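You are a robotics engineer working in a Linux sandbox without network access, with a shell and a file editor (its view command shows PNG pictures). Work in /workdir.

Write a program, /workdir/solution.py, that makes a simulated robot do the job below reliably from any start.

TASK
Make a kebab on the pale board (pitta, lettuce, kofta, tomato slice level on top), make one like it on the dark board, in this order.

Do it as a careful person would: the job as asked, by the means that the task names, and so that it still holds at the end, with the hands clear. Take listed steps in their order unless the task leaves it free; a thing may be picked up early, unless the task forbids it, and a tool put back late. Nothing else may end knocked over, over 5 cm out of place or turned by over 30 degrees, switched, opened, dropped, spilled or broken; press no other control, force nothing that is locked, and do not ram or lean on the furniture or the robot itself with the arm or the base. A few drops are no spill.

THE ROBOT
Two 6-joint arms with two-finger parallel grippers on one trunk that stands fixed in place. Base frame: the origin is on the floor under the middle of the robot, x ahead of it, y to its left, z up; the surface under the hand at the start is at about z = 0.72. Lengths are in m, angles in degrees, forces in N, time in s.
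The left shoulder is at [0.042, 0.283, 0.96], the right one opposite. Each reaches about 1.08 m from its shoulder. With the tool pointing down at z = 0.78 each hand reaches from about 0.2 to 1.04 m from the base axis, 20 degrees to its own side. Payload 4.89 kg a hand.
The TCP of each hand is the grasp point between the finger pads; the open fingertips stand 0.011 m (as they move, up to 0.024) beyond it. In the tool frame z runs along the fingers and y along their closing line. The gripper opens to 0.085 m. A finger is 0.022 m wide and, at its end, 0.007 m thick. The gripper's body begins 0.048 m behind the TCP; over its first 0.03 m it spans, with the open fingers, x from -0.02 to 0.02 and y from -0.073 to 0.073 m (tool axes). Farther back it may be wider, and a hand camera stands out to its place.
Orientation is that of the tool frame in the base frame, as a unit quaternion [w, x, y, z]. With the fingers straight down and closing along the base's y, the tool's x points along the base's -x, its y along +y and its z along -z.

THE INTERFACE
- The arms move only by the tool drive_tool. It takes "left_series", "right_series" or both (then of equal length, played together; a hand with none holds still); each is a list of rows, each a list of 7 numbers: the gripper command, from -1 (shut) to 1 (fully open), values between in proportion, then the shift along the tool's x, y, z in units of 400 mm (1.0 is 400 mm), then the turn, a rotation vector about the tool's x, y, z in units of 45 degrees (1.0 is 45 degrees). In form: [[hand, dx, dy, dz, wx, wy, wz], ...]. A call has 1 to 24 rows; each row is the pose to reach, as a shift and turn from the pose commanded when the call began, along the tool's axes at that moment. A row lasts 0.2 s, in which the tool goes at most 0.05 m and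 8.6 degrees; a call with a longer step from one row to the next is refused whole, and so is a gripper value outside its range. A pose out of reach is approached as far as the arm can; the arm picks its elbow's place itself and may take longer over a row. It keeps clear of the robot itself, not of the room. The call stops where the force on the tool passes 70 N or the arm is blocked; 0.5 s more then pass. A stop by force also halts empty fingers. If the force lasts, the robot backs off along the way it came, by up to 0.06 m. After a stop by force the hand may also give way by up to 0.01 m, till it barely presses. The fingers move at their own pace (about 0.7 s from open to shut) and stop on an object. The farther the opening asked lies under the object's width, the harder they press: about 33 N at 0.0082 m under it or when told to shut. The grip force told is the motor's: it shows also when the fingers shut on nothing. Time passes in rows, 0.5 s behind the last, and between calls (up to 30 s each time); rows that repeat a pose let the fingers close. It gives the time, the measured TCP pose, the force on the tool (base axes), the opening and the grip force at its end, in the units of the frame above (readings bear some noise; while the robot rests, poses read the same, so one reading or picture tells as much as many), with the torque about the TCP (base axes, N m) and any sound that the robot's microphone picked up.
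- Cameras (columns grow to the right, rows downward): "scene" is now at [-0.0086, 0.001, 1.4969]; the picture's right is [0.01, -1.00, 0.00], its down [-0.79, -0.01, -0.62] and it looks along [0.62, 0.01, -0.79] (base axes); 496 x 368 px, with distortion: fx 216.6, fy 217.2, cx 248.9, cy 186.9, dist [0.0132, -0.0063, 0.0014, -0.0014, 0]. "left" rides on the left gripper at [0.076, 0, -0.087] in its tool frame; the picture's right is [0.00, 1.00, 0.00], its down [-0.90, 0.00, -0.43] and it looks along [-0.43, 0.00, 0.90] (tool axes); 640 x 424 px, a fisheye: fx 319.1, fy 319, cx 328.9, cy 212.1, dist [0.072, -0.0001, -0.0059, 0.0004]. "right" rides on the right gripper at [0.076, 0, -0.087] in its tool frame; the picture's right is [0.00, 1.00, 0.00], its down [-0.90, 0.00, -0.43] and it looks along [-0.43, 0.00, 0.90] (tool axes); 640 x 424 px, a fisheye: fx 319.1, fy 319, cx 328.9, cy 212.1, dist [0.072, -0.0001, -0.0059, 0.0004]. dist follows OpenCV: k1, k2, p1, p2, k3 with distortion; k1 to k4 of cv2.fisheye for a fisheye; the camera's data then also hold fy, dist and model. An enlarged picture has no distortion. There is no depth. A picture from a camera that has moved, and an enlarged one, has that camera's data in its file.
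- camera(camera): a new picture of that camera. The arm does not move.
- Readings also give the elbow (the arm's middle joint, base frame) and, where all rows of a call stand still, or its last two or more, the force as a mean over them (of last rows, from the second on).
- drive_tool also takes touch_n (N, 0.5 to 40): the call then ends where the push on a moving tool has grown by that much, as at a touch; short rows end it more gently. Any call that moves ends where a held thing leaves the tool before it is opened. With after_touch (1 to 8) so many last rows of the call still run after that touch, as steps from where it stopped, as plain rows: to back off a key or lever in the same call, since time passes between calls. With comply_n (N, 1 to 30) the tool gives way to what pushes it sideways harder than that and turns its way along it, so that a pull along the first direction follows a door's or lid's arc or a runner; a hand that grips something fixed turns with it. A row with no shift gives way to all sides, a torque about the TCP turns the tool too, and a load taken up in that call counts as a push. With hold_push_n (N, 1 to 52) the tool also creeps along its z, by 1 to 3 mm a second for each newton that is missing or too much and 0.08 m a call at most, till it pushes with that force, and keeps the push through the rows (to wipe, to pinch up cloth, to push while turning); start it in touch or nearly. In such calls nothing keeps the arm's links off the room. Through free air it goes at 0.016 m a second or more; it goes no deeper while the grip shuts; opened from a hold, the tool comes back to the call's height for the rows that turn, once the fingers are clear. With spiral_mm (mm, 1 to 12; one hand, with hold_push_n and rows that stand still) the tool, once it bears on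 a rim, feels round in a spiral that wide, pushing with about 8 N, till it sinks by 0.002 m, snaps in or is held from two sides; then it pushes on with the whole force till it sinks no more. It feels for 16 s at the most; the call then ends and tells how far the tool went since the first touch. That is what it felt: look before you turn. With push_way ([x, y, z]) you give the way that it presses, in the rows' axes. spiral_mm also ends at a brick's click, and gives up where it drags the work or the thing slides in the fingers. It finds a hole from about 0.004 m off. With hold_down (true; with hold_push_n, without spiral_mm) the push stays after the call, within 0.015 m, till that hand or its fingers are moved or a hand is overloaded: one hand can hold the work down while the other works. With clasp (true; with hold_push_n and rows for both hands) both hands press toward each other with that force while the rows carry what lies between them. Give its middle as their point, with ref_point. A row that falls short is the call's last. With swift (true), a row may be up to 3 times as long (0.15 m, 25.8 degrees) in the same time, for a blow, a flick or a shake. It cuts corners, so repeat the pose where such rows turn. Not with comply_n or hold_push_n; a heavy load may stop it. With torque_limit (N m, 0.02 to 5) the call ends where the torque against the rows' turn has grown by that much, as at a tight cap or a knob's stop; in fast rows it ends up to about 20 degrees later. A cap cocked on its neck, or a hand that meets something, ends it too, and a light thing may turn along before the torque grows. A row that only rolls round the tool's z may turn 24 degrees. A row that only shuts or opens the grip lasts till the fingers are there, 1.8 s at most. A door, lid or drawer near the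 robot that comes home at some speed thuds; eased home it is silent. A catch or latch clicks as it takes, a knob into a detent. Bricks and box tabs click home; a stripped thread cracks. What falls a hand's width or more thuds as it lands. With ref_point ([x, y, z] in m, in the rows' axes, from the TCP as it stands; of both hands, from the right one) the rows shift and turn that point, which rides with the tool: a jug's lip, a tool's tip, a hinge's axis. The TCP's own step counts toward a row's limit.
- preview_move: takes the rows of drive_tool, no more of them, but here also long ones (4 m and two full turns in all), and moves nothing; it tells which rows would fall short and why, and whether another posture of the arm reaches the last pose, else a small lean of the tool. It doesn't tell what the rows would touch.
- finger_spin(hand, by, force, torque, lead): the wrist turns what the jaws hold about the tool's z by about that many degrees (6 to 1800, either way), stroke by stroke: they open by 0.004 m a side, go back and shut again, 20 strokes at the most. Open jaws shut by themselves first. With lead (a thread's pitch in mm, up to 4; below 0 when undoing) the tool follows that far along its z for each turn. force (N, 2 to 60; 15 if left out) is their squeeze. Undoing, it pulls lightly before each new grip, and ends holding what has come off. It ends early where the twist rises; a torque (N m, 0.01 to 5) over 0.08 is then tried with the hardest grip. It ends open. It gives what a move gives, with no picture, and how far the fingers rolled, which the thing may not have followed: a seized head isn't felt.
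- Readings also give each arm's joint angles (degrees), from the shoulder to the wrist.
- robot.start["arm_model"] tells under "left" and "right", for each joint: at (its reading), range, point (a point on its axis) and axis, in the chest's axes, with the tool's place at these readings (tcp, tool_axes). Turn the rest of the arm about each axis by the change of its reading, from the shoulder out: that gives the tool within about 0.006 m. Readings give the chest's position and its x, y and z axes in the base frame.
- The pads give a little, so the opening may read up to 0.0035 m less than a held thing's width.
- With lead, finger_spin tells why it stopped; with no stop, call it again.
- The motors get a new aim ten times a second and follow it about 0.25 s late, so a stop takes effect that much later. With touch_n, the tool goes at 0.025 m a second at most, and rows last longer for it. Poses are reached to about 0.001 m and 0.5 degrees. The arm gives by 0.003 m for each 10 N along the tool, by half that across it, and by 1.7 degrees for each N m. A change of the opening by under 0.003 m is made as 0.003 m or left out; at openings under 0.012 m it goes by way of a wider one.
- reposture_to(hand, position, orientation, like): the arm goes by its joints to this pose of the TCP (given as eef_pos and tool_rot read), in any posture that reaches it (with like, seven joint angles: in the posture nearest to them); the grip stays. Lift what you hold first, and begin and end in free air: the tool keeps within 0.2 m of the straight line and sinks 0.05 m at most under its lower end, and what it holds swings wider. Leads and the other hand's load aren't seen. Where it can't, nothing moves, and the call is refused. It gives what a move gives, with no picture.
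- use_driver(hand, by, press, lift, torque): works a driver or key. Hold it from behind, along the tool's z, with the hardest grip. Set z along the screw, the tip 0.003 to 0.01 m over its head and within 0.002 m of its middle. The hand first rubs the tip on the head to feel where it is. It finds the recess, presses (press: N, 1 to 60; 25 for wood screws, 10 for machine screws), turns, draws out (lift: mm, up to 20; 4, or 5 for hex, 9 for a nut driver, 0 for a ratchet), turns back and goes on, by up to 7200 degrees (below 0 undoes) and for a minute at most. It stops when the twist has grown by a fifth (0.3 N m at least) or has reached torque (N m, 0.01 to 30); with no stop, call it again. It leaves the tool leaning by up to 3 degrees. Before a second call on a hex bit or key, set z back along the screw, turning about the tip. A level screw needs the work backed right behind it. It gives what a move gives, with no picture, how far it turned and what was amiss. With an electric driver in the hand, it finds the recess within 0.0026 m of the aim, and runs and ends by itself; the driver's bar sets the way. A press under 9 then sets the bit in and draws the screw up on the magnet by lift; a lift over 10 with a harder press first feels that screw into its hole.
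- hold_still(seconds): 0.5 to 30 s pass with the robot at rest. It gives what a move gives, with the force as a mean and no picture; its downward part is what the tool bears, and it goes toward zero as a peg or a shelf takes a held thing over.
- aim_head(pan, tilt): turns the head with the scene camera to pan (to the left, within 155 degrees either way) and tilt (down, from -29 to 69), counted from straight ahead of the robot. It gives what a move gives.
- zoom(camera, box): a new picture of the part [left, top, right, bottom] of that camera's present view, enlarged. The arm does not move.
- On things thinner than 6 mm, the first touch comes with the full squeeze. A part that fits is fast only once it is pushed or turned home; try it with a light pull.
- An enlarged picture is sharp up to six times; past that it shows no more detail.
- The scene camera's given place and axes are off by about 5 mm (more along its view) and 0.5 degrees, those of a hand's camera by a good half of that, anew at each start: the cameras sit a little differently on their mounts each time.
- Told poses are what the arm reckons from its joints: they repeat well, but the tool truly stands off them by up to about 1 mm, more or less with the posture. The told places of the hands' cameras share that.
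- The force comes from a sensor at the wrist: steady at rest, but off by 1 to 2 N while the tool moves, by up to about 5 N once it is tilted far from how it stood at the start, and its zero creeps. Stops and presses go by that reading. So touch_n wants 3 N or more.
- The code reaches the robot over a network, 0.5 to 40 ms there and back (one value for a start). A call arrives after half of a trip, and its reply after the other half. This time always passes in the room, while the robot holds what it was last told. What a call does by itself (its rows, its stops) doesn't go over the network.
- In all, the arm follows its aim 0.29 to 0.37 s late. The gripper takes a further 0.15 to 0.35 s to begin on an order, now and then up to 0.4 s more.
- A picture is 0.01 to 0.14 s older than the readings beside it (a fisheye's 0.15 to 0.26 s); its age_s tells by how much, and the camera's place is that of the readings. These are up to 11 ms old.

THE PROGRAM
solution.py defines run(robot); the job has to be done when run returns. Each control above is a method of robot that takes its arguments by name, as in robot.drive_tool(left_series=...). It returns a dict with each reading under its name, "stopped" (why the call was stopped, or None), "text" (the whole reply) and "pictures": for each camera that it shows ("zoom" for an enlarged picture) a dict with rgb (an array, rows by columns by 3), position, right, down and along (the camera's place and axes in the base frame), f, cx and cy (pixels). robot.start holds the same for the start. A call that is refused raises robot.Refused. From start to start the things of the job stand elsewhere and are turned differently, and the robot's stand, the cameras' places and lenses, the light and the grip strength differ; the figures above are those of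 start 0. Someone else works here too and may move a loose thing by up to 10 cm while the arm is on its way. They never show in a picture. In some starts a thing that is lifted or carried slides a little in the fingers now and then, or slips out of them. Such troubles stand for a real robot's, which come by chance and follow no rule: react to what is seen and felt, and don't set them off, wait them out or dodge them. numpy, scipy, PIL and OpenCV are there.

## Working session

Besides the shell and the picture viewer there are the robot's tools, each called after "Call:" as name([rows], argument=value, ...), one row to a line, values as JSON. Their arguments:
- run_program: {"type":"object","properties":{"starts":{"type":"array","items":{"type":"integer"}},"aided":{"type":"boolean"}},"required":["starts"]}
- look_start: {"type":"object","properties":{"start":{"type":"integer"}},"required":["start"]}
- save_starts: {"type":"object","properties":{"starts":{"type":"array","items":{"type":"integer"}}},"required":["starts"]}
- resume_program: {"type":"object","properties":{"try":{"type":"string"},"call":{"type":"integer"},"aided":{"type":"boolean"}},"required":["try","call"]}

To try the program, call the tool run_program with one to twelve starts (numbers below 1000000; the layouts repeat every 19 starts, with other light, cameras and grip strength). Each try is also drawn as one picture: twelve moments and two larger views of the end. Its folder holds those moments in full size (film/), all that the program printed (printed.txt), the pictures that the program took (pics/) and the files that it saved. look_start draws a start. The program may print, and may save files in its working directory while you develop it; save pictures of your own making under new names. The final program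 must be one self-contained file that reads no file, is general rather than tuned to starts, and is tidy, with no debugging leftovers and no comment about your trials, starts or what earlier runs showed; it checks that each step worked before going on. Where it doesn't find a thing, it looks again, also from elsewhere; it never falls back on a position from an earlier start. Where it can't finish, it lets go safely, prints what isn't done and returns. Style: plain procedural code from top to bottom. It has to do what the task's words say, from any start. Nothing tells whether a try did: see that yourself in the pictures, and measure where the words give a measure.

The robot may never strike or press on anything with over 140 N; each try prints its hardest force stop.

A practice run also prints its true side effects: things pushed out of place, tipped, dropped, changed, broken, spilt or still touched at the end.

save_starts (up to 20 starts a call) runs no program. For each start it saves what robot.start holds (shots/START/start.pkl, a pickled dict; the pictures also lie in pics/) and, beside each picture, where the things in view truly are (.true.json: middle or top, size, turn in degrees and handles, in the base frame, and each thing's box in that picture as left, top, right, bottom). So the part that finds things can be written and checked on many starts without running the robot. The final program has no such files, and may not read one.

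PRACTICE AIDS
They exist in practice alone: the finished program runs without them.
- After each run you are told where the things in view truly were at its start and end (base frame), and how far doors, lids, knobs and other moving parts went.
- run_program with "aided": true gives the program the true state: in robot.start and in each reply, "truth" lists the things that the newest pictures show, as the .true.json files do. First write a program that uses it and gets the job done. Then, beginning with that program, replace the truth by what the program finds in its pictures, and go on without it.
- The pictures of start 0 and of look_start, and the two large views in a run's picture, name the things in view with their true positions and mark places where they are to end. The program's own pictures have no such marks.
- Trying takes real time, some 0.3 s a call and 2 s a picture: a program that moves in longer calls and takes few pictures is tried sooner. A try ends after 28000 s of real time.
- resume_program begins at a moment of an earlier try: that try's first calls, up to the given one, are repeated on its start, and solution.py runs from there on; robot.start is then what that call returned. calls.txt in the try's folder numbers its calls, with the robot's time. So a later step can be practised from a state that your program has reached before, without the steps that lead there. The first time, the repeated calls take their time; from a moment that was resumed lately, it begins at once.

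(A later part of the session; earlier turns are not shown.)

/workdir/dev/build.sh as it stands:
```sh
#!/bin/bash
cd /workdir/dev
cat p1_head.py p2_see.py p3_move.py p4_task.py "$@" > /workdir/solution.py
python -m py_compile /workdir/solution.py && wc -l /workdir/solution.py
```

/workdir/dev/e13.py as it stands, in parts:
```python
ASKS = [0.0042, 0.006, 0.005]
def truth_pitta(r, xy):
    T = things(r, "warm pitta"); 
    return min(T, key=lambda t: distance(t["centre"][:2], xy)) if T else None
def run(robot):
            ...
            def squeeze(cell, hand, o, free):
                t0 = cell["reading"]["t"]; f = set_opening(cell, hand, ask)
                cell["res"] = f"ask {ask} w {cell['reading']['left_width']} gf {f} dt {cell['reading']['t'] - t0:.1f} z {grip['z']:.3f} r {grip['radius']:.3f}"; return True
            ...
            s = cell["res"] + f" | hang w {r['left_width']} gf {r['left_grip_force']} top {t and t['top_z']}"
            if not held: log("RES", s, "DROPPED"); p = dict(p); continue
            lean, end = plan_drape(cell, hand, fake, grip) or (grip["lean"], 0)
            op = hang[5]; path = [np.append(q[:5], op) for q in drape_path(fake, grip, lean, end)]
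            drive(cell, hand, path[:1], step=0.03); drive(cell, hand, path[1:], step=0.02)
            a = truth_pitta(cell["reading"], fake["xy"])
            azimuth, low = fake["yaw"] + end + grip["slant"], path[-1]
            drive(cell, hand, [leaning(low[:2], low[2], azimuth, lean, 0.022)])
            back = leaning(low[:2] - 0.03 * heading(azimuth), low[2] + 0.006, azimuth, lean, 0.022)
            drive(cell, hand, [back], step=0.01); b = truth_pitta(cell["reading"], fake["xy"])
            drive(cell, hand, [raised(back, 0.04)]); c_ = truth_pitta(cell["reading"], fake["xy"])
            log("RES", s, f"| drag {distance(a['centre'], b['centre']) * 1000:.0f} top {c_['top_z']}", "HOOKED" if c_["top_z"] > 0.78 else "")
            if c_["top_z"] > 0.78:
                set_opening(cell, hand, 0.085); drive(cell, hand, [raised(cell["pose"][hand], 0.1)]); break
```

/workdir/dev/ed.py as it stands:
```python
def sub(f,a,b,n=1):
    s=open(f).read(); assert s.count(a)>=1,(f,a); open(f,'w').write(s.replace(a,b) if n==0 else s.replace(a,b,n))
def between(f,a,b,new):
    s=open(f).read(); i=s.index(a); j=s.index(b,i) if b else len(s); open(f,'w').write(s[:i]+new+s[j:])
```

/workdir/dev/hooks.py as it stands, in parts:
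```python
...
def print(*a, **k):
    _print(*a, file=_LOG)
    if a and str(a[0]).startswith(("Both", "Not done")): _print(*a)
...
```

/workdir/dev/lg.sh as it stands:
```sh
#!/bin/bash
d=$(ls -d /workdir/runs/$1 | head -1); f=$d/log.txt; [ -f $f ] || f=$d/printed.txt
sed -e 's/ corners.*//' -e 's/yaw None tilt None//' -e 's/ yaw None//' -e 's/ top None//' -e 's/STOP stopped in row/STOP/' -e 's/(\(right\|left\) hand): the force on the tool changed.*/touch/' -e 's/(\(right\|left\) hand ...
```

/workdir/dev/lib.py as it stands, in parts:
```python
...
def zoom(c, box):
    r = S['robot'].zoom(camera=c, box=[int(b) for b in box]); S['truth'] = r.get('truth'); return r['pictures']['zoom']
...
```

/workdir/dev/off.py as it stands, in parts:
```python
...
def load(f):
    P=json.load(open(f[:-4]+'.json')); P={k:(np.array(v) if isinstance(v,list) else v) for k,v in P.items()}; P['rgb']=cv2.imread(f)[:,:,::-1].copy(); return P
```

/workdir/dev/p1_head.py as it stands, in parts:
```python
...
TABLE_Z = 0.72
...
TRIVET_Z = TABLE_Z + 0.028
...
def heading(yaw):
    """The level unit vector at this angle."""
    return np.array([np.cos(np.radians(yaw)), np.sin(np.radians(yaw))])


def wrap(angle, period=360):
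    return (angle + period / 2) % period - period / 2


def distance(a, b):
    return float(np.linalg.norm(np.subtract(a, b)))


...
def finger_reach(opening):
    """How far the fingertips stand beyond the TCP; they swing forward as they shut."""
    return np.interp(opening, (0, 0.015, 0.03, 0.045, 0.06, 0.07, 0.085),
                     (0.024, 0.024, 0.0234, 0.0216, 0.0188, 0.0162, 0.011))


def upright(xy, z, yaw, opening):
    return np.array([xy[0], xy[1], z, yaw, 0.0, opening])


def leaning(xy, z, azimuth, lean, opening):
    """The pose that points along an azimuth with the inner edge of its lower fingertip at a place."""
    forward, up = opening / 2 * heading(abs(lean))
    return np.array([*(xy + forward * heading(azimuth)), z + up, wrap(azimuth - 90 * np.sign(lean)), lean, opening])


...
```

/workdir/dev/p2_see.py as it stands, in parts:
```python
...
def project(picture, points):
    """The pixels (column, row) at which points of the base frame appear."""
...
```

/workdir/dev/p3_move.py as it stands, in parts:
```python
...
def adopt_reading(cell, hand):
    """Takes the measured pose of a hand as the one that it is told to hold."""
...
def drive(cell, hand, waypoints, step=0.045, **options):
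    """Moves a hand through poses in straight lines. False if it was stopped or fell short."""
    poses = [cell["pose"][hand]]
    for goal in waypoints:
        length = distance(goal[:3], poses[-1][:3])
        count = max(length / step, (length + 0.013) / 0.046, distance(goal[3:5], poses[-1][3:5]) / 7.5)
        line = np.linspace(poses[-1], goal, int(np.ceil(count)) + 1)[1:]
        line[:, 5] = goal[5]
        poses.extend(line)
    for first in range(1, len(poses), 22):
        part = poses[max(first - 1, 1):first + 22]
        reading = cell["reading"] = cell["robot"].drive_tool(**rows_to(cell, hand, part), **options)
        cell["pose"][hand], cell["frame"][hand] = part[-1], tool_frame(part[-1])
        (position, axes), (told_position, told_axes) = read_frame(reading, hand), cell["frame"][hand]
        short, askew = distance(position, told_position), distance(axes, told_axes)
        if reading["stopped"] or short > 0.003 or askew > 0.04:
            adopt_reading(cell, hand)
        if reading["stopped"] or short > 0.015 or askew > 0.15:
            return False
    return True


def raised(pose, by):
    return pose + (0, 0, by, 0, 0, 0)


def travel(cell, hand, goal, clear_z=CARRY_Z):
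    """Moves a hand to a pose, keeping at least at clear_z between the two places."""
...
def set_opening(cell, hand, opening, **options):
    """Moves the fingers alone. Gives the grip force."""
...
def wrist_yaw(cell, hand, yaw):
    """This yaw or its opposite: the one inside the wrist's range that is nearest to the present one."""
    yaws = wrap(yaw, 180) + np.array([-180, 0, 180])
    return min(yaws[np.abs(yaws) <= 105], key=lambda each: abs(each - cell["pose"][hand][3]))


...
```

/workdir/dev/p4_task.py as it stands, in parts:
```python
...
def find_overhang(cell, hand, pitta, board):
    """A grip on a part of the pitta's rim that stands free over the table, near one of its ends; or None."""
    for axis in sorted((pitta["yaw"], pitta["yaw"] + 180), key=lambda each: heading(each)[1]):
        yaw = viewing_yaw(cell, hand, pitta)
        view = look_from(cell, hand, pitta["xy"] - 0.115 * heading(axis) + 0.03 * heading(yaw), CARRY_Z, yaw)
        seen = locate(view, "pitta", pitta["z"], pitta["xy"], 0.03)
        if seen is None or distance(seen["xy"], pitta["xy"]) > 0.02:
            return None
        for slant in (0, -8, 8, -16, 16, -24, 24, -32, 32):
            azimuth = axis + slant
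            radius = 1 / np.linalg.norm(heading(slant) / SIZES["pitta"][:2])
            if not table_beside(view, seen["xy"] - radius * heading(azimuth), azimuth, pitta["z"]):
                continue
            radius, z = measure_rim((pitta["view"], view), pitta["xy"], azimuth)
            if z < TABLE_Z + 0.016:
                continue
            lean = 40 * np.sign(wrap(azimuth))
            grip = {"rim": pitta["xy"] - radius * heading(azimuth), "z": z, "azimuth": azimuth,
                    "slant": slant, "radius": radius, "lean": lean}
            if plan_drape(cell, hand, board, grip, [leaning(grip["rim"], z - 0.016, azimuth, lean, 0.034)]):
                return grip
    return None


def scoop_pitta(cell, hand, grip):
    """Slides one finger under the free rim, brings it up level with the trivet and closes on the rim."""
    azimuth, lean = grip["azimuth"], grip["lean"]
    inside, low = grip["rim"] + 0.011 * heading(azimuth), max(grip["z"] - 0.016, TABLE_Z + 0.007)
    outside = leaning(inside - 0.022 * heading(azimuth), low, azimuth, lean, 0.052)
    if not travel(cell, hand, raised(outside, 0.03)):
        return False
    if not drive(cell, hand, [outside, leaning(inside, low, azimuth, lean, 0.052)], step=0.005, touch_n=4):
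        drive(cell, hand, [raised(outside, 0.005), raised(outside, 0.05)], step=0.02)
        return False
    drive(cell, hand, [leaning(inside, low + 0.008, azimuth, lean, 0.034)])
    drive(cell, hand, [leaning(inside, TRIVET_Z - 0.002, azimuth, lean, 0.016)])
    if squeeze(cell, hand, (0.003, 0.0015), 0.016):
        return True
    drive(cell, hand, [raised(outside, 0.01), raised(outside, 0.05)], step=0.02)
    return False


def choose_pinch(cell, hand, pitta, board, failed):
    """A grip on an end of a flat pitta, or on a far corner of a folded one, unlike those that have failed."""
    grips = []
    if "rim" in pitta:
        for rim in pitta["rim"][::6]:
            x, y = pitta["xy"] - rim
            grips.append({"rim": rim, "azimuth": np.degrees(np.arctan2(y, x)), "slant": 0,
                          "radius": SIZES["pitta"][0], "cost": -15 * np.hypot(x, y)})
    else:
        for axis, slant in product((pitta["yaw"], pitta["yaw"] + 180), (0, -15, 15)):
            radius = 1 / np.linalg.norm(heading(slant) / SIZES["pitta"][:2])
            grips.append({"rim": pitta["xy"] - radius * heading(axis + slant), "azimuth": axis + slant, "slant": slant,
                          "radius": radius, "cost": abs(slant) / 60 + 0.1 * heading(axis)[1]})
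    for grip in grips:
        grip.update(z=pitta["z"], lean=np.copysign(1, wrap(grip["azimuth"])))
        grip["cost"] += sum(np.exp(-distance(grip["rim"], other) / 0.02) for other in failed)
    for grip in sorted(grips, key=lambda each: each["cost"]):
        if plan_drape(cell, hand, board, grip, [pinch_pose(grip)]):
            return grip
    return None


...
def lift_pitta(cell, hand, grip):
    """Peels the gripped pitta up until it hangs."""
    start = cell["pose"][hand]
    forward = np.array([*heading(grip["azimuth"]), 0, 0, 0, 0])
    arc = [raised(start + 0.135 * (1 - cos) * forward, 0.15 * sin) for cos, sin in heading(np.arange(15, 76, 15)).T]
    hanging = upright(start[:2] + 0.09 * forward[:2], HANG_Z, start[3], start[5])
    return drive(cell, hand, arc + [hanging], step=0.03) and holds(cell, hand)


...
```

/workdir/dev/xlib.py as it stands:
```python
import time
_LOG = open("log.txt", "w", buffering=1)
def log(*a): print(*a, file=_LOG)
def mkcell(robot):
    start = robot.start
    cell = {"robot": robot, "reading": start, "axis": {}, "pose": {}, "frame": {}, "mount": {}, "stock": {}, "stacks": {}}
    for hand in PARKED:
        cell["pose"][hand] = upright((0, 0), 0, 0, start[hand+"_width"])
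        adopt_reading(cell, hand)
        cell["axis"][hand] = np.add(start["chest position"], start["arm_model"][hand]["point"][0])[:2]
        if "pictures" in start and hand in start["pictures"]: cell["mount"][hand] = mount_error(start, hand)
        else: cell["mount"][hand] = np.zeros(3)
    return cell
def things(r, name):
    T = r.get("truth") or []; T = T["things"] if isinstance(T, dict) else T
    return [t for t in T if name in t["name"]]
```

Call:
resume_program(try="020_start14", call=21, aided=true)

```text
start 14: the program ran to its end; ended at 48 s after 12 calls; force stops 0; side effects: warm pitta is still touched; picture: runs/022_start14/film.png
truly, at the start (base frame, m): warm pitta middle [0.64, 0.43, 0.751]; warm pitta middle [0.827, 0.376, 0.751]; cos lettuce leaf middle [0.717, -0.347, 0.732], turned -105.0 degrees; cos lettuce leaf middle [0.812, -0.373, 0.732], turned -105.0 degrees; lamb kofta middle [0.568, -0.311, 0.734]; lamb kofta middle [0.636, -0.332, 0.733]; tomato slice middle [0.792, 0.169, 0.729]; tomato slice middle [0.811, 0.096, 0.729]; pale board middle [0.584, 0.162, 0.729], turned 75.0 degrees; dark board middle [0.525, -0.071, 0.729], turned 11.0 degrees; slatted trivet middle [0.64, 0.429, 0.734], turned -92.0 degrees; white fillings tray middle [0.694, -0.343, 0.726], turned -105.0 degrees; slatted trivet middle [0.827, 0.377, 0.734], turned -93.0 degrees; white tomato dish middle [0.801, 0.133, 0.724], turned -76.0 degrees
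truly, at the end (base frame, m): warm pitta middle [0.593, 0.217, 0.77]; warm pitta middle [0.827, 0.376, 0.751]; cos lettuce leaf middle [0.717, -0.347, 0.732], turned -105.0 degrees; cos lettuce leaf middle [0.812, -0.373, 0.732], turned -105.0 degrees; lamb kofta middle [0.568, -0.311, 0.734]; lamb kofta middle [0.636, -0.332, 0.733]; tomato slice middle [0.792, 0.169, 0.729]; tomato slice middle [0.811, 0.096, 0.729]; pale board middle [0.584, 0.162, 0.729], turned 75.0 degrees; dark board middle [0.525, -0.071, 0.729], turned 11.0 degrees; slatted trivet middle [0.64, 0.429, 0.734], turned -92.0 degrees; white tomato dish middle [0.801, 0.133, 0.724], turned -76.0 degrees; slatted trivet middle [0.827, 0.377, 0.734], turned -93.0 degrees
True
over FL [-0.4, 0.2, 1.0] FR [-0.3, 0.5, 0.2] w 0.0003 26.4 Rz 0.7881 ([0.581, 0.166, 0.742], 0.759) 
touch FL [-0.1, 0.2, 0.8] FR [0.1, 0.0, 1.2] w 0.0003 25.9 Rz 0.7648 ([0.581, 0.166, 0.742], 0.759) stopped in row 8 (right hand): the force on the tool changed by as much as was asked; the commanded pose now lies on the row's line, as far along as the tool got
hold FL [-0.2, 0.0, 1.0] FR [0.0, -0.1, 2.0] w 0.0003 26.1 Rz 0.7646 ([0.581, 0.166, 0.742], 0.759) 
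open FL [0.5, 0.5, 0.9] FR [0.1, 0.2, 4.4] w 0.0221 0.0 Rz 0.7637 ([0.581, 0.165, 0.743], 0.762) 
back1 FL [-0.5, -0.2, 1.1] FR [0.1, -0.2, 4.1] w 0.0221 0.1 Rz 0.7637 ([0.582, 0.167, 0.743], 0.761) 
back2 FL [-0.1, -0.5, 0.7] FR [0.0, 0.0, 3.8] w 0.0221 0.0 Rz 0.7636 ([0.583, 0.17, 0.743], 0.76) 
back3 FL [-0.2, -0.9, 0.3] FR [0.1, 0.1, 4.0] w 0.0221 0.0 Rz 0.7636 ([0.584, 0.173, 0.743], 0.761) 
back4 FL [-0.3, 0.0, 0.7] FR [0.0, 0.2, 4.2] w 0.0221 0.0 Rz 0.7636 ([0.585, 0.176, 0.743], 0.762) 
up FL [-0.5, -0.8, -0.2] FR [0.4, 0.3, 4.5] w 0.0221 0.1 Rz 0.7636 ([0.585, 0.177, 0.77], 0.838) 
Rup FL [0.1, 0.4, 1.1] FR [0.3, 0.3, -0.5] w 0.0221 0.1 Rz 0.8403 ([0.593, 0.217, 0.77], 0.839) 
([0.593, 0.217, 0.77], 0.839)
```

```bash
cd /workdir/runs/022_start14; ls pics film; python - <<'E'
import cv2,glob,numpy as np
f=sorted(glob.glob('pics/*.png')); print(f)
ims=[cv2.resize(cv2.imread(x),(640,424)) for x in f[-2:]]+[cv2.resize(cv2.imread(x),(640,424)) for x in sorted(glob.glob('film/*.png'))[-4:-2]]
cv2.imwrite('/tmp/a.png',np.vstack([np.hstack(ims[:2]),np.hstack(ims[2:])]))
E
```

```text
film:
00_0s.png
01_5s.png
02_5s.png
03_10s.png
04_16s.png
05_24s.png
06_24s.png
07_33s.png
08_40s.png
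09_45s.png
10_45s.png
11_48s.png

pics:
038_right.json
038_right.png
041_right.json
041_right.png
['pics/038_right.png', 'pics/041_right.png']
```

View /tmp/a.png

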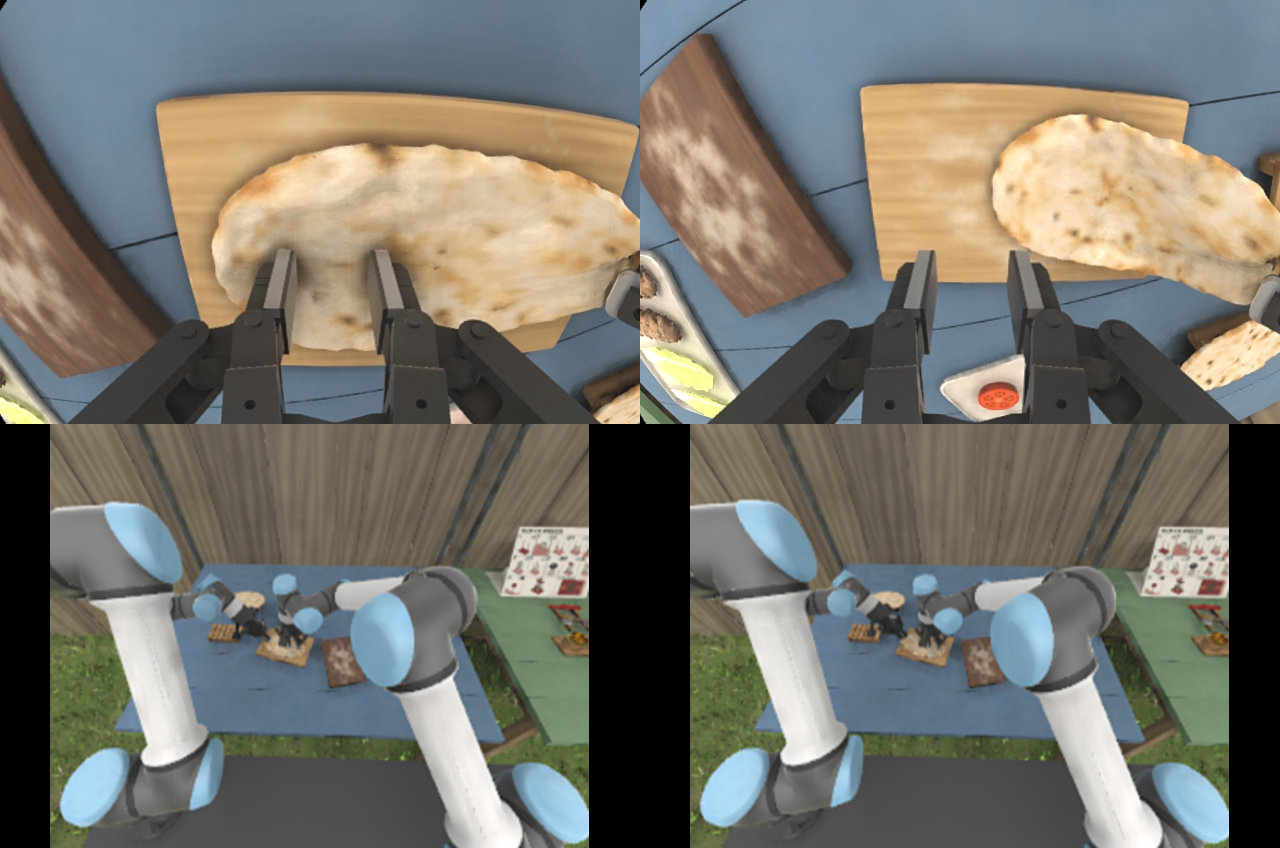

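```bash
cd /workdir/dev; cat > e15.py <<'E'
def tp(r, xy):
    T = things(r, "warm pitta")
    t = min(T, key=lambda t: distance(t["centre"][:2], xy)) if T else None
    return t and (t["centre"], t["top_z"])
def zoomon(robot, cam, p, half=55):
    pic = robot.camera(camera=cam)["pictures"][cam]
    u, v = project(pic, np.array([p]))[0]
    u = np.clip(u, half * 1.5, 639 - half * 1.5); v = np.clip(v, half, 423 - half)
    robot.zoom(camera=cam, box=[int(u - half * 1.5), int(v - half), int(u + half * 1.5), int(v + half)])
def run(robot):
    cell = mkcell(robot); L, R = "left", "right"
    low = cell["pose"][L].copy(); lean = low[4]; az = low[3] + 90 * np.sign(lean)
    def st(tag):
        r = cell["reading"]; print(tag, "FL", r["left_force"], "FR", r["right_force"], "w", r["left_width"], r["left_grip_force"], "Rz", r["right_eef_pos"][2], tp(r, low[:2]), (r["stopped"] or "")[:30])
    zoomon(robot, L, low[:3], 70)
    xy = low[:2] + 0.075 * heading(az)
    over = upright(xy, 0.765, wrist_yaw(cell, R, az + 90), 0.02)
    print(travel(cell, R, over, 0.86)); st("over")
    drive(cell, R, [raised(over, -0.035)], step=0.004, touch_n=3); st("touch")
    set_opening(cell, R, 0.02, hold_push_n=6, hold_down=True); st("hold")
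    drive(cell, L, [leaning(low[:2], low[2], az, lean, 0.022)]); st("open")
    zoomon(robot, L, cell["pose"][L][:3], 70)
    for k in range(1, 7):
        back = leaning(low[:2] - 0.015 * k * heading(az), low[2] + 0.002 * k, az, lean, 0.022)
        drive(cell, L, [back], step=0.008); st(f"back{k}")
        if k in (2, 6): zoomon(robot, L, cell["pose"][L][:3], 70)
    drive(cell, L, [raised(back, 0.04)]); st("up")
    adopt_reading(cell, R)
    drive(cell, R, [raised(cell["pose"][R], 0.08)]); st("Rup")
    print(tp(robot.camera(camera=R), low[:2]))
E
./build.sh xlib.py e15.py
```

```text
970 /workdir/solution.py
```

Call:
resume_program(try="020_start14", call=21, aided=true)

```text
start 14: the program ran to its end; ended at 50 s after 21 calls; force stops 0; side effects: none; picture: runs/023_start14/film.png
truly, at the start (base frame, m): warm pitta middle [0.64, 0.43, 0.751]; warm pitta middle [0.827, 0.376, 0.751]; cos lettuce leaf middle [0.717, -0.347, 0.732], turned -105.0 degrees; cos lettuce leaf middle [0.812, -0.373, 0.732], turned -105.0 degrees; lamb kofta middle [0.568, -0.311, 0.734]; lamb kofta middle [0.636, -0.332, 0.733]; tomato slice middle [0.792, 0.169, 0.729]; tomato slice middle [0.811, 0.096, 0.729]; pale board middle [0.584, 0.162, 0.729], turned 75.0 degrees; dark board middle [0.525, -0.071, 0.729], turned 11.0 degrees; slatted trivet middle [0.64, 0.429, 0.734], turned -92.0 degrees; white fillings tray middle [0.694, -0.343, 0.726], turned -105.0 degrees; slatted trivet middle [0.827, 0.377, 0.734], turned -93.0 degrees; white tomato dish middle [0.801, 0.133, 0.724], turned -76.0 degrees
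truly, at the end (base frame, m): warm pitta middle [0.598, 0.251, 0.737]; warm pitta middle [0.827, 0.376, 0.751]; cos lettuce leaf middle [0.717, -0.347, 0.732], turned -105.0 degrees; cos lettuce leaf middle [0.812, -0.373, 0.732], turned -105.0 degrees; lamb kofta middle [0.568, -0.311, 0.734]; lamb kofta middle [0.636, -0.332, 0.733]; tomato slice middle [0.792, 0.169, 0.729]; tomato slice middle [0.811, 0.096, 0.729]; pale board middle [0.584, 0.162, 0.729], turned 75.0 degrees; dark board middle [0.525, -0.071, 0.729], turned 11.0 degrees; slatted trivet middle [0.64, 0.429, 0.734], turned -92.0 degrees; slatted trivet middle [0.827, 0.377, 0.734], turned -93.0 degrees; white tomato dish middle [0.801, 0.133, 0.724], turned -76.0 degrees
True
over FL [0.2, 0.0, 1.1] FR [-0.4, 0.4, 0.2] w 0.0003 25.7 Rz 0.7884 ([0.581, 0.166, 0.742], 0.759) 
touch FL [0.4, 0.2, 1.4] FR [0.1, 0.3, 1.2] w 0.0003 25.8 Rz 0.7652 ([0.581, 0.166, 0.742], 0.759) stopped in row 9 (right hand):
hold FL [0.3, 0.0, 1.1] FR [0.0, 0.2, 2.8] w 0.0003 25.3 Rz 0.7642 ([0.581, 0.166, 0.742], 0.759) 
open FL [0.3, 0.0, 1.5] FR [-0.6, 0.0, 5.6] w 0.0221 0.1 Rz 0.7636 ([0.581, 0.165, 0.743], 0.762) 
back1 FL [-0.3, 0.0, 0.7] FR [-0.6, 0.3, 5.4] w 0.0221 0.1 Rz 0.7636 ([0.582, 0.168, 0.743], 0.76) 
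back2 FL [-0.9, -0.7, 0.5] FR [-0.8, 0.5, 5.6] w 0.0221 0.0 Rz 0.7636 ([0.584, 0.172, 0.743], 0.761) 
back3 FL [-0.7, -1.1, 0.9] FR [-0.7, 0.4, 5.7] w 0.0221 0.1 Rz 0.7635 ([0.585, 0.177, 0.743], 0.762) 
back4 FL [-0.4, -1.3, 0.3] FR [-0.2, 0.3, 5.7] w 0.0221 0.0 Rz 0.7636 ([0.586, 0.181, 0.744], 0.763) 
back5 FL [0.3, -0.8, 1.1] FR [-0.1, 0.9, 5.5] w 0.0221 0.0 Rz 0.7635 ([0.587, 0.185, 0.744], 0.764) 
back6 FL [-0.3, -1.4, 0.8] FR [-0.4, 0.6, 5.6] w 0.0216 0.0 Rz 0.7635 ([0.587, 0.189, 0.744], 0.764) 
up FL [-0.7, -1.1, -0.1] FR [-0.6, 0.7, 5.4] w 0.0221 0.0 Rz 0.7636 ([0.584, 0.19, 0.754], 0.806) 
Rup FL [-0.4, 0.0, 0.3] FR [0.4, 0.4, -0.2] w 0.0221 0.1 Rz 0.8406 ([0.598, 0.251, 0.737], 0.746) 
([0.598, 0.251, 0.737], 0.746)
```

```bash
cd /workdir/runs/023_start14; python - <<'E'
import cv2,glob,numpy as np
f=sorted(glob.glob('pics/*zoom*.png')); print(f)
ims=[cv2.resize(cv2.imread(x),(600,400)) for x in f[:4]]
cv2.imwrite('/tmp/a.png',np.vstack([np.hstack(ims[:2]),np.hstack(ims[2:])]))
E
```

```text
['pics/029_zoom.png', 'pics/036_zoom.png', 'pics/041_zoom.png', 'pics/048_zoom.png']
```

View /tmp/a.png

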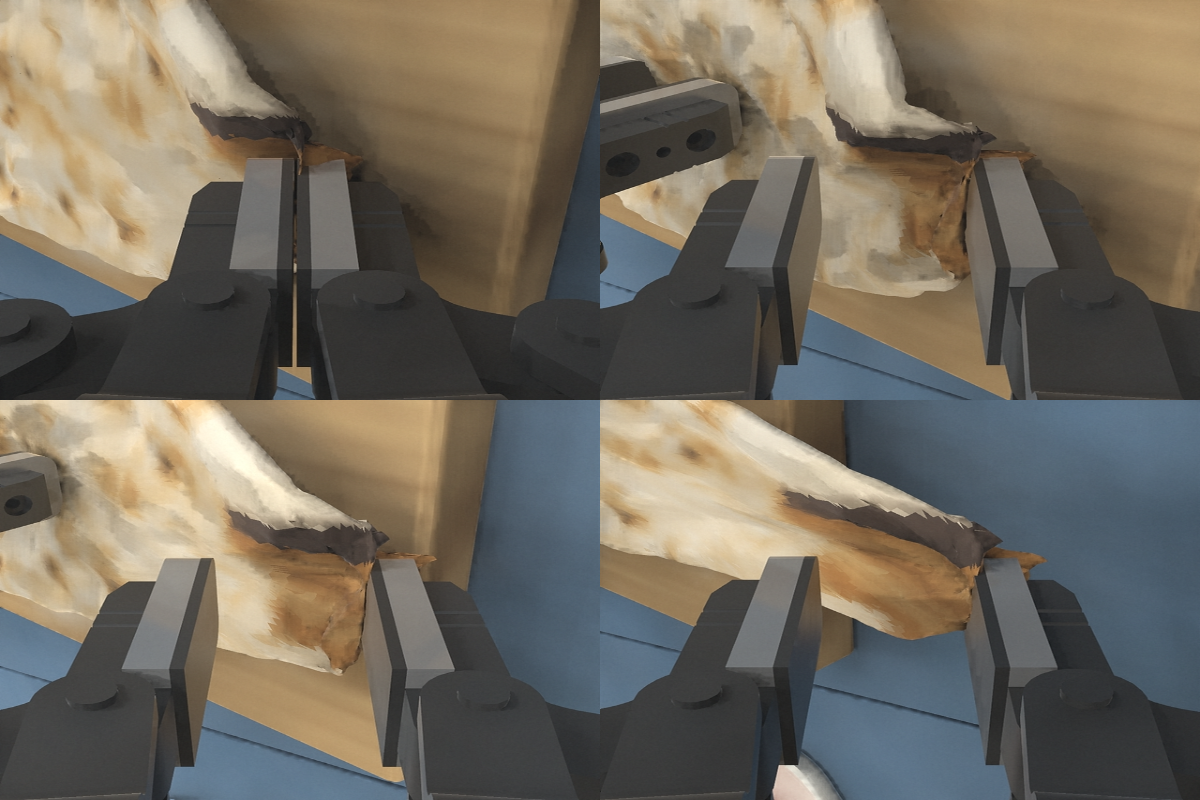

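```bash
cd /workdir/dev; ./lg.sh 020_start14 | awk '/find_overhang/{f=1} f{print; n++} n>8{exit}' | cut -c1-170; cat >> xlib.py <<'E'
def tp(r, xy):
    T = things(r, "warm pitta")
    t = min(T, key=lambda t: distance(t["centre"][:2], xy)) if T else None
    return t and (t["centre"], t["top_z"])
def zoomon(robot, cam, p, half=55):
    pic = robot.camera(camera=cam)["pictures"][cam]
    u, v = project(pic, np.array([p]))[0]
    u = np.clip(u, half * 1.5, 639 - half * 1.5); v = np.clip(v, half, 423 - half)
    robot.zoom(camera=cam, box=[int(u - half * 1.5), int(v - half), int(u + half * 1.5), int(v + half)])
E
cat > e16.py <<'E'
def run(robot):
    cell = mkcell(robot); L, R = "left", "right"
    cell["pose"][L][5] = 0.052; adopt_reading(cell, L)
    p = cell["pose"][L].copy(); lean = p[4]; az = p[3] + 90 * np.sign(lean)
    fw, up = 0.026 * heading(abs(lean)); inside = p[:2] - fw * heading(az); low = p[2] - up
    def st(tag):
        r = cell["reading"]; print(tag, "FL", r["left_force"], "w", r["left_width"], r["left_grip_force"], tp(r, p[:2]), (r["stopped"] or "")[:30])
        zoomon(robot, L, cell["pose"][L][:3] + (0, 0, 0.005), 70)
    st("in")
    drive(cell, L, [leaning(inside, low + 0.008, az, lean, 0.034)]); st("34")
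    drive(cell, L, [leaning(inside, TRIVET_Z - 0.002, az, lean, 0.016)]); st("16")
    set_opening(cell, L, 0.003); st("sq")
    drive(cell, L, [raised(cell["pose"][L], 0.03)]); st("up")
    set_opening(cell, L, 0.03); st("open")
E
./build.sh xlib.py e16.py
cat > zz.py <<'E'
import cv2,glob,numpy as np,sys
cols=int(sys.argv[1]); W=1500//cols; ims=[]
for d in sys.argv[2:]:
    for x in sorted(glob.glob(f'/workdir/runs/{d}/pics/*zoom*.png')):
        im=cv2.resize(cv2.imread(x),(W,W*2//3),interpolation=cv2.INTER_AREA); cv2.putText(im,x.split('/')[-3]+' '+x.split('/')[-1][:3],(3,14),0,.45,(0,255,255),1); ims.append(im)
while len(ims)%cols: ims.append(ims[0]*0)
cv2.imwrite('/tmp/a.png',np.vstack([np.hstack(ims[i:i+cols]) for i in range(0,len(ims),cols)]))
E
```

```text
 find_overhang: {rim: array([0.6475, 0.5166]), z: (0.743), azimuth: (268.0), slant: 0, radius: (0.089), lean: (-40.0)}
 #10 t=12.7 l x8 p [0.6479, 0.5207, 0.7892] w 0.0525 gf 0.0 
 #11 t=15.7 l x12 p [0.647, 0.4983, 0.759] w 0.0525 gf 0.0 
 #12 t=17.1 l x1 p [0.6469, 0.507, 0.7637] w 0.0344 gf 0.0 
 #13 t=18.4 l x1 p [0.6472, 0.5148, 0.7694] w 0.0163 gf 0.2 
 #14 t=20.0 l x1 p [0.6472, 0.5148, 0.7696] w 0.0003 gf 25.9 
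 scoop_pitta: True
 #15 t=23.8 l x16 p [0.6436, 0.4093, 0.9793] w 0.0003 gf 26.0 
 TRUTH t=23.8 warm pitta [0.64, 0.399, 0.86] top 0.966
963 /workdir/solution.py
```

Call:
resume_program(try="020_start14", call=11, aided=true)

```text
start 14: the program ran to its end; ended at 22 s after 17 calls; force stops 0; side effects: none; picture: runs/024_start14/film.png
truly, at the start (base frame, m): warm pitta middle [0.64, 0.43, 0.751]; warm pitta middle [0.827, 0.376, 0.751]; cos lettuce leaf middle [0.717, -0.347, 0.732], turned -105.0 degrees; cos lettuce leaf middle [0.812, -0.373, 0.732], turned -105.0 degrees; lamb kofta middle [0.568, -0.311, 0.734]; lamb kofta middle [0.636, -0.332, 0.733]; tomato slice middle [0.792, 0.169, 0.729]; tomato slice middle [0.811, 0.096, 0.729]; pale board middle [0.584, 0.162, 0.729], turned 75.0 degrees; dark board middle [0.525, -0.071, 0.729], turned 11.0 degrees; slatted trivet middle [0.64, 0.429, 0.734], turned -92.0 degrees; white fillings tray middle [0.694, -0.343, 0.726], turned -105.0 degrees; slatted trivet middle [0.827, 0.377, 0.734], turned -93.0 degrees; white tomato dish middle [0.801, 0.133, 0.724], turned -76.0 degrees
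truly, at the end (base frame, m): warm pitta middle [0.638, 0.432, 0.752]; warm pitta middle [0.827, 0.376, 0.751]; cos lettuce leaf middle [0.717, -0.347, 0.732], turned -105.0 degrees; cos lettuce leaf middle [0.812, -0.373, 0.732], turned -105.0 degrees; lamb kofta middle [0.568, -0.311, 0.734]; lamb kofta middle [0.636, -0.332, 0.733]; tomato slice middle [0.792, 0.169, 0.729]; tomato slice middle [0.811, 0.096, 0.729]; pale board middle [0.584, 0.162, 0.729], turned 75.0 degrees; dark board middle [0.525, -0.071, 0.729], turned 11.0 degrees; slatted trivet middle [0.64, 0.429, 0.734], turned -92.0 degrees; slatted trivet middle [0.827, 0.377, 0.734], turned -93.0 degrees; white tomato dish middle [0.801, 0.133, 0.724], turned -76.0 degrees; white fillings tray middle [0.694, -0.343, 0.726], turned -105.0 degrees
in FL [-0.8, 0.6, 0.9] w 0.0525 0.0 ([0.64, 0.43, 0.751], 0.755) 
34 FL [-0.5, 0.0, 1.1] w 0.0344 0.1 ([0.64, 0.43, 0.751], 0.755) 
16 FL [-0.4, 0.2, 0.7] w 0.0163 0.1 ([0.64, 0.43, 0.751], 0.757) 
sq FL [-0.1, 0.2, 1.8] w 0.0008 26.6 ([0.64, 0.431, 0.752], 0.767) 
up FL [-1.2, 0.5, 0.7] w 0.0008 25.8 ([0.64, 0.431, 0.758], 0.79) 
open FL [-1.0, 0.9, 0.5] w 0.0301 0.0 ([0.638, 0.432, 0.752], 0.761)
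```

```bash
cd /workdir/dev; python zz.py 3 024_start14
```

```text
(no output)
```

View /tmp/a.png

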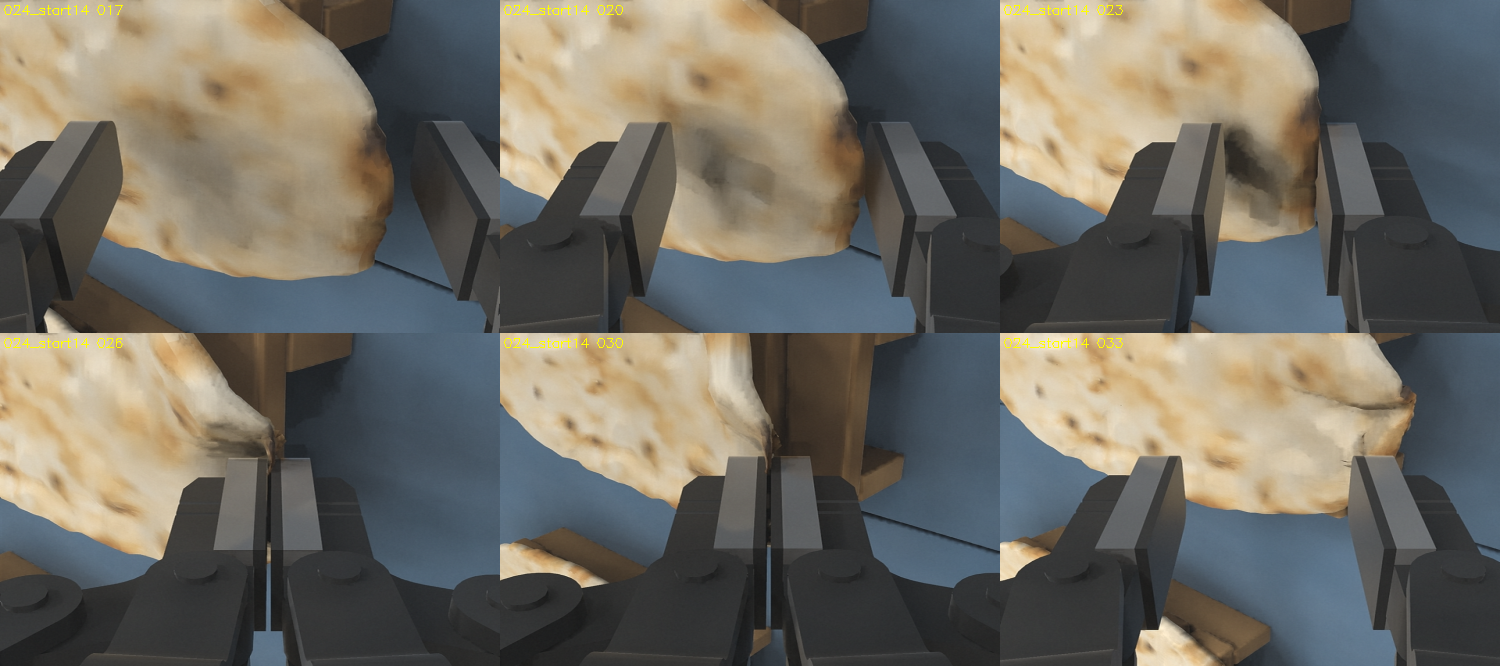

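```bash
cd /workdir/dev; cat > e17.py <<'E'
def run(robot):
    cell = mkcell(robot); L = "left"
    rim, z, az, lean = np.array([0.6475, 0.5166]), 0.743, 268.0, -60
    def st(tag):
        r = cell["reading"]; print(tag, "FL", r["left_force"], "w", r["left_width"], r["left_grip_force"], tp(r, rim), (r["stopped"] or "")[:30])
        zoomon(robot, L, cell["pose"][L][:3] + (0, 0, 0.005), 70)
    inside, low = rim + 0.019 * heading(az), 0.729
    outside = leaning(inside - 0.03 * heading(az), low, az, lean, 0.044)
    print(travel(cell, L, raised(outside, 0.03)))
    print(drive(cell, L, [outside, leaning(inside, low, az, lean, 0.044)], step=0.005, touch_n=4)); st("in")
    drive(cell, L, [leaning(inside, low + 0.009, az, lean, 0.028)]); st("28")
    drive(cell, L, [leaning(inside, TRIVET_Z - 0.001, az, lean, 0.014)]); st("14")
    set_opening(cell, L, 0.003); st("sq")
    drive(cell, L, [raised(cell["pose"][L], 0.03)]); st("up")
    set_opening(cell, L, 0.03); st("open")
E
./build.sh xlib.py e17.py
```

```text
964 /workdir/solution.py
```

Call:
resume_program(try="020_start14", call=9, aided=true)

```text
start 14: the program ran to its end; ended at 23 s after 19 calls; force stops 0; side effects: warm pitta is still touched; picture: runs/025_start14/film.png
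truly, at the start (base frame, m): warm pitta middle [0.64, 0.43, 0.751]; warm pitta middle [0.827, 0.376, 0.751]; cos lettuce leaf middle [0.717, -0.347, 0.732], turned -105.0 degrees; cos lettuce leaf middle [0.812, -0.373, 0.732], turned -105.0 degrees; lamb kofta middle [0.568, -0.311, 0.734]; lamb kofta middle [0.636, -0.332, 0.733]; tomato slice middle [0.792, 0.169, 0.729]; tomato slice middle [0.811, 0.096, 0.729]; pale board middle [0.584, 0.162, 0.729], turned 75.0 degrees; dark board middle [0.525, -0.071, 0.729], turned 11.0 degrees; slatted trivet middle [0.64, 0.429, 0.734], turned -92.0 degrees; white fillings tray middle [0.694, -0.343, 0.726], turned -105.0 degrees; slatted trivet middle [0.827, 0.377, 0.734], turned -93.0 degrees; white tomato dish middle [0.801, 0.133, 0.724], turned -76.0 degrees
truly, at the end (base frame, m): warm pitta middle [0.64, 0.431, 0.754]; warm pitta middle [0.827, 0.376, 0.751]; cos lettuce leaf middle [0.717, -0.347, 0.732], turned -105.0 degrees; cos lettuce leaf middle [0.812, -0.373, 0.732], turned -105.0 degrees; lamb kofta middle [0.568, -0.311, 0.734]; lamb kofta middle [0.636, -0.332, 0.733]; tomato slice middle [0.792, 0.169, 0.729]; tomato slice middle [0.811, 0.096, 0.729]; pale board middle [0.584, 0.162, 0.729], turned 75.0 degrees; dark board middle [0.525, -0.071, 0.729], turned 11.0 degrees; slatted trivet middle [0.64, 0.429, 0.734], turned -92.0 degrees; slatted trivet middle [0.827, 0.377, 0.734], turned -93.0 degrees; white tomato dish middle [0.801, 0.133, 0.724], turned -76.0 degrees; white fillings tray middle [0.694, -0.343, 0.726], turned -105.0 degrees
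True
True
in FL [-1.9, 1.2, 1.4] w 0.0445 0.0 ([0.64, 0.43, 0.751], 0.755) 
28 FL [-1.4, 0.5, 1.6] w 0.0285 0.1 ([0.64, 0.43, 0.751], 0.755) 
14 FL [-1.7, 0.6, 1.3] w 0.0144 0.1 ([0.64, 0.429, 0.752], 0.76) 
sq FL [-1.9, 0.1, 3.4] w 0.0008 26.4 ([0.64, 0.429, 0.752], 0.763) 
up FL [-1.6, 1.2, 1.2] w 0.0008 26.3 ([0.64, 0.43, 0.759], 0.791) 
open FL [-1.8, 1.6, 1.4] w 0.0301 0.1 ([0.64, 0.431, 0.754], 0.779)
```

```bash
cd /workdir/dev; python zz.py 3 025_start14
```

```text
(no output)
```

View /tmp/a.png

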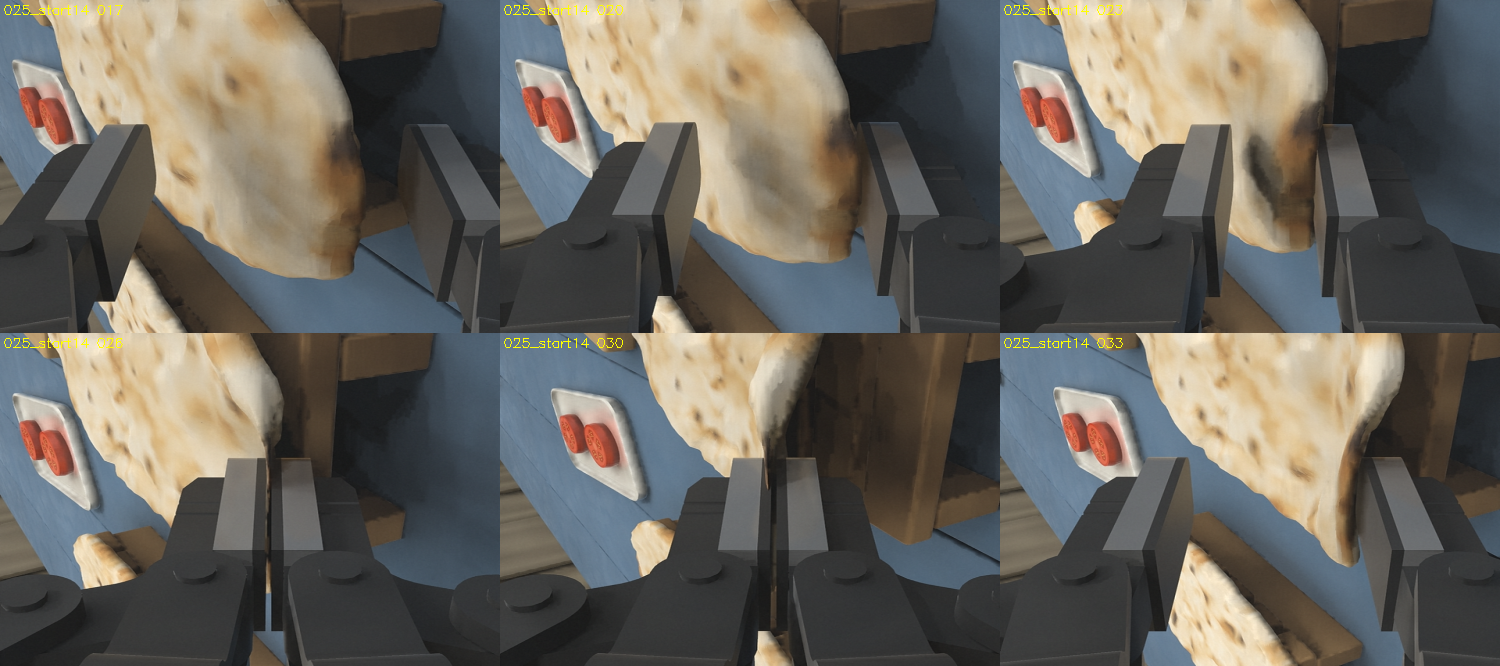

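```bash
cd /workdir; python - <<'E'
import json,glob,numpy as np
H=lambda a:np.array([np.cos(np.radians(a)),np.sin(np.radians(a))])
for s in range(19):
    T=json.load(open(glob.glob(f'shots/{s}/pics/*scene*.true.json')[0])); T=T['things'] if isinstance(T,dict) else T
    if s==0: print([ (t['name'],t['size']) for t in T if t['name'] in('slatted trivet','white tomato dish','white fillings tray')])
    O=[t for t in T if any(k in t['name'] for k in('trivet','board','dish','tray'))]
    out=[]
    for t in O:
        if 'trivet' not in t['name']: continue
        c=np.array(t['centre'][:2]); r=[]
        for ax in sorted((t['yaw'],t['yaw']+180),key=lambda a:H(a)[1]):
            free=0.3;who=''
            for d in np.arange(0.0,0.3,0.005):
                P=[c-(0.085+d)*H(ax)+w*H(ax+90) for w in(-0.022,0,0.022)]
                for o in O:
                    if o is t: continue
                    sz=np.array(o['size'][:2])/2+((0.02,0.015) if 'trivet' in o['name'] else 0)
                    if any(abs((p-o['centre'][:2])@H(o['yaw']))<sz[0] and abs((p-o['centre'][:2])@H(o['yaw']+90))<sz[1] for p in P): free=min(free,d); who=who or o['name'].split()[-1][:4]
            r.append(f"az {(ax+180)%360-180:.0f} {free*1000:.0f}{who}")
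        out.append(f"{c.round(2)} "+', '.join(r))
    print(s,' | '.join(out))
E
```

```text
[('white fillings tray', [0.2, 0.34, 0.012]), ('slatted trivet', [0.13, 0.08, 0.028]), ('slatted trivet', [0.13, 0.08, 0.028]), ('white tomato dish', [0.18, 0.1, 0.008])]
0 [0.52 0.4 ] az -83 300, az 97 55boar | [0.84 0.34] az -71 300, az 109 300
1 [0.48 0.4 ] az -55 300, az 125 225dish | [0.78 0.37] az -80 300, az 100 300
2 [0.54 0.47] az -70 300, az 110 300 | [0.81 0.34] az -123 300, az 57 225boar
3 [0.58 0.25] az -90 300, az 90 35boar | [0.75 0.19] az -120 300, az 60 300
4 [0.58 0.42] az -121 300, az 59 65boar | [0.89 0.39] az -123 300, az 57 210boar
5 [0.68 0.36] az -97 300, az 83 45boar | [0.86 0.33] az -66 300, az 114 55dish
6 [0.51 0.41] az -91 300, az 89 30boar | [0.79 0.32] az -66 300, az 114 300
7 [0.57 0.47] az -90 300, az 90 105boar | [0.76 0.42] az -61 300, az 119 300
8 [0.47 0.33] az -114 300, az 66 300 | [0.75 0.24] az -73 300, az 107 20dish
9 [0.7 0.2] az -74 300, az 106 100dish | [0.45 0.24] az -85 300, az 95 60boar
10 [0.61 0.42] az -116 300, az 64 20boar | [0.79 0.45] az -78 300, az 102 300
11 [0.55 0.32] az -91 300, az 89 300 | [0.79 0.34] az -71 300, az 109 300
12 [0.57 0.27] az -110 300, az 70 45boar | [0.83 0.26] az -58 300, az 122 300
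13 [0.46 0.42] az -60 300, az 120 60boar | [0.75 0.33] az -121 300, az 59 240boar
14 [0.64 0.43] az -92 300, az 88 85boar | [0.83 0.38] az -93 300, az 87 65dish
15 [0.62 0.33] az -80 300, az 100 65boar | [0.79 0.3 ] az -105 300, az 75 265boar
16 [0.59 0.41] az -67 300, az 113 55boar | [0.8  0.29] az -70 300, az 110 75dish
17 [0.57 0.33] az -103 300, az 77 120boar | [0.81 0.27] az -124 300, az 56 90boar
18 [0.79 0.2 ] az -93 300, az 87 50dish | [0.48 0.26] az -97 300, az 83 45boar
```

```bash
cd /workdir/dev; mkdir -p v3; cp p?_*.py v3/; python - <<'E'
from ed import *
sub('p3_move.py','''        length = distance(goal[:3], poses[-1][:3])
        count = max(length / step, (length + 0.013) / 0.046, distance(goal[3:5], poses[-1][3:5]) / 7.5)
''','''        stride = min(step, 0.045 - abs(finger_reach(goal[5]) - finger_reach(poses[-1][5])))
        count = max(1, distance(goal[:3], poses[-1][:3]) / stride, distance(goal[3:5], poses[-1][3:5]) / 7.5)
''')
sub('p4_task.py','lean = 40 * np.sign(wrap(azimuth))','lean = 60 * np.sign(wrap(azimuth))')
between('p4_task.py','def scoop_pitta','def choose_pinch','''def scoop_pitta(cell, hand, grip):
    """Slides one finger under the free rim, brings it up level with the trivet and closes on the rim."""
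    azimuth, lean = grip["azimuth"], grip["lean"]
    inside, low = grip["rim"] + 0.019 * heading(azimuth), max(grip["z"] - 0.016, TABLE_Z + 0.009)
    outside = leaning(inside - 0.028 * heading(azimuth), low, azimuth, lean, 0.044)
    if not travel(cell, hand, raised(outside, 0.04)):
        return False
    if not drive(cell, hand, [outside, leaning(inside, low, azimuth, lean, 0.044)], step=0.005, touch_n=4):
        drive(cell, hand, [raised(outside, 0.005), raised(outside, 0.05)], step=0.02)
        return False
    drive(cell, hand, [leaning(inside, low + 0.009, azimuth, lean, 0.028)])
    drive(cell, hand, [leaning(inside, TRIVET_Z - 0.001, azimuth, lean, 0.014)])
    if squeeze(cell, hand, (0.003, 0.0015), 0.014):
        return True
    drive(cell, hand, [raised(outside, 0.01), raised(outside, 0.05)], step=0.02)
    return False


''')
sub('p4_task.py','''    arc = [raised(start + 0.135 * (1 - cos) * forward, 0.15 * sin) for cos, sin in heading(np.arange(15, 76, 15)).T]
''','''    arc = [raised(start + 0.135 * (1 - cos) * forward, 0.15 * sin) * (1, 1, 1, 1, cos, 1)
           for cos, sin in heading(np.arange(15, 76, 15)).T]
''')
E
sed -i 's/^ASKS = .*/ASKS = [0.003, 0.005, 0.0042]/; /for ask in (0.006, 0.005/,+2d; /^def truth_pitta/,+2d' e13.py
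sed -i 's/truth_pitta/tpt/g' e13.py; cat >> xlib.py <<'E'
def tpt(r, xy):
    T = things(r, "warm pitta")
    return min(T, key=lambda t: distance(t["centre"][:2], xy)) if T else None
E
sed -i 's/back = leaning(low\[:2\] - 0.03 \*/back = leaning(low[:2] - 0.038 */' e13.py
./build.sh xlib.py e13.py; cat ed.py
```

```text
993 /workdir/solution.py
def sub(f,a,b,n=1):
    s=open(f).read(); assert s.count(a)>=1,(f,a); open(f,'w').write(s.replace(a,b) if n==0 else s.replace(a,b,n))
def between(f,a,b,new):
    s=open(f).read(); i=s.index(a); j=s.index(b,i) if b else len(s); open(f,'w').write(s[:i]+new+s[j:])
```

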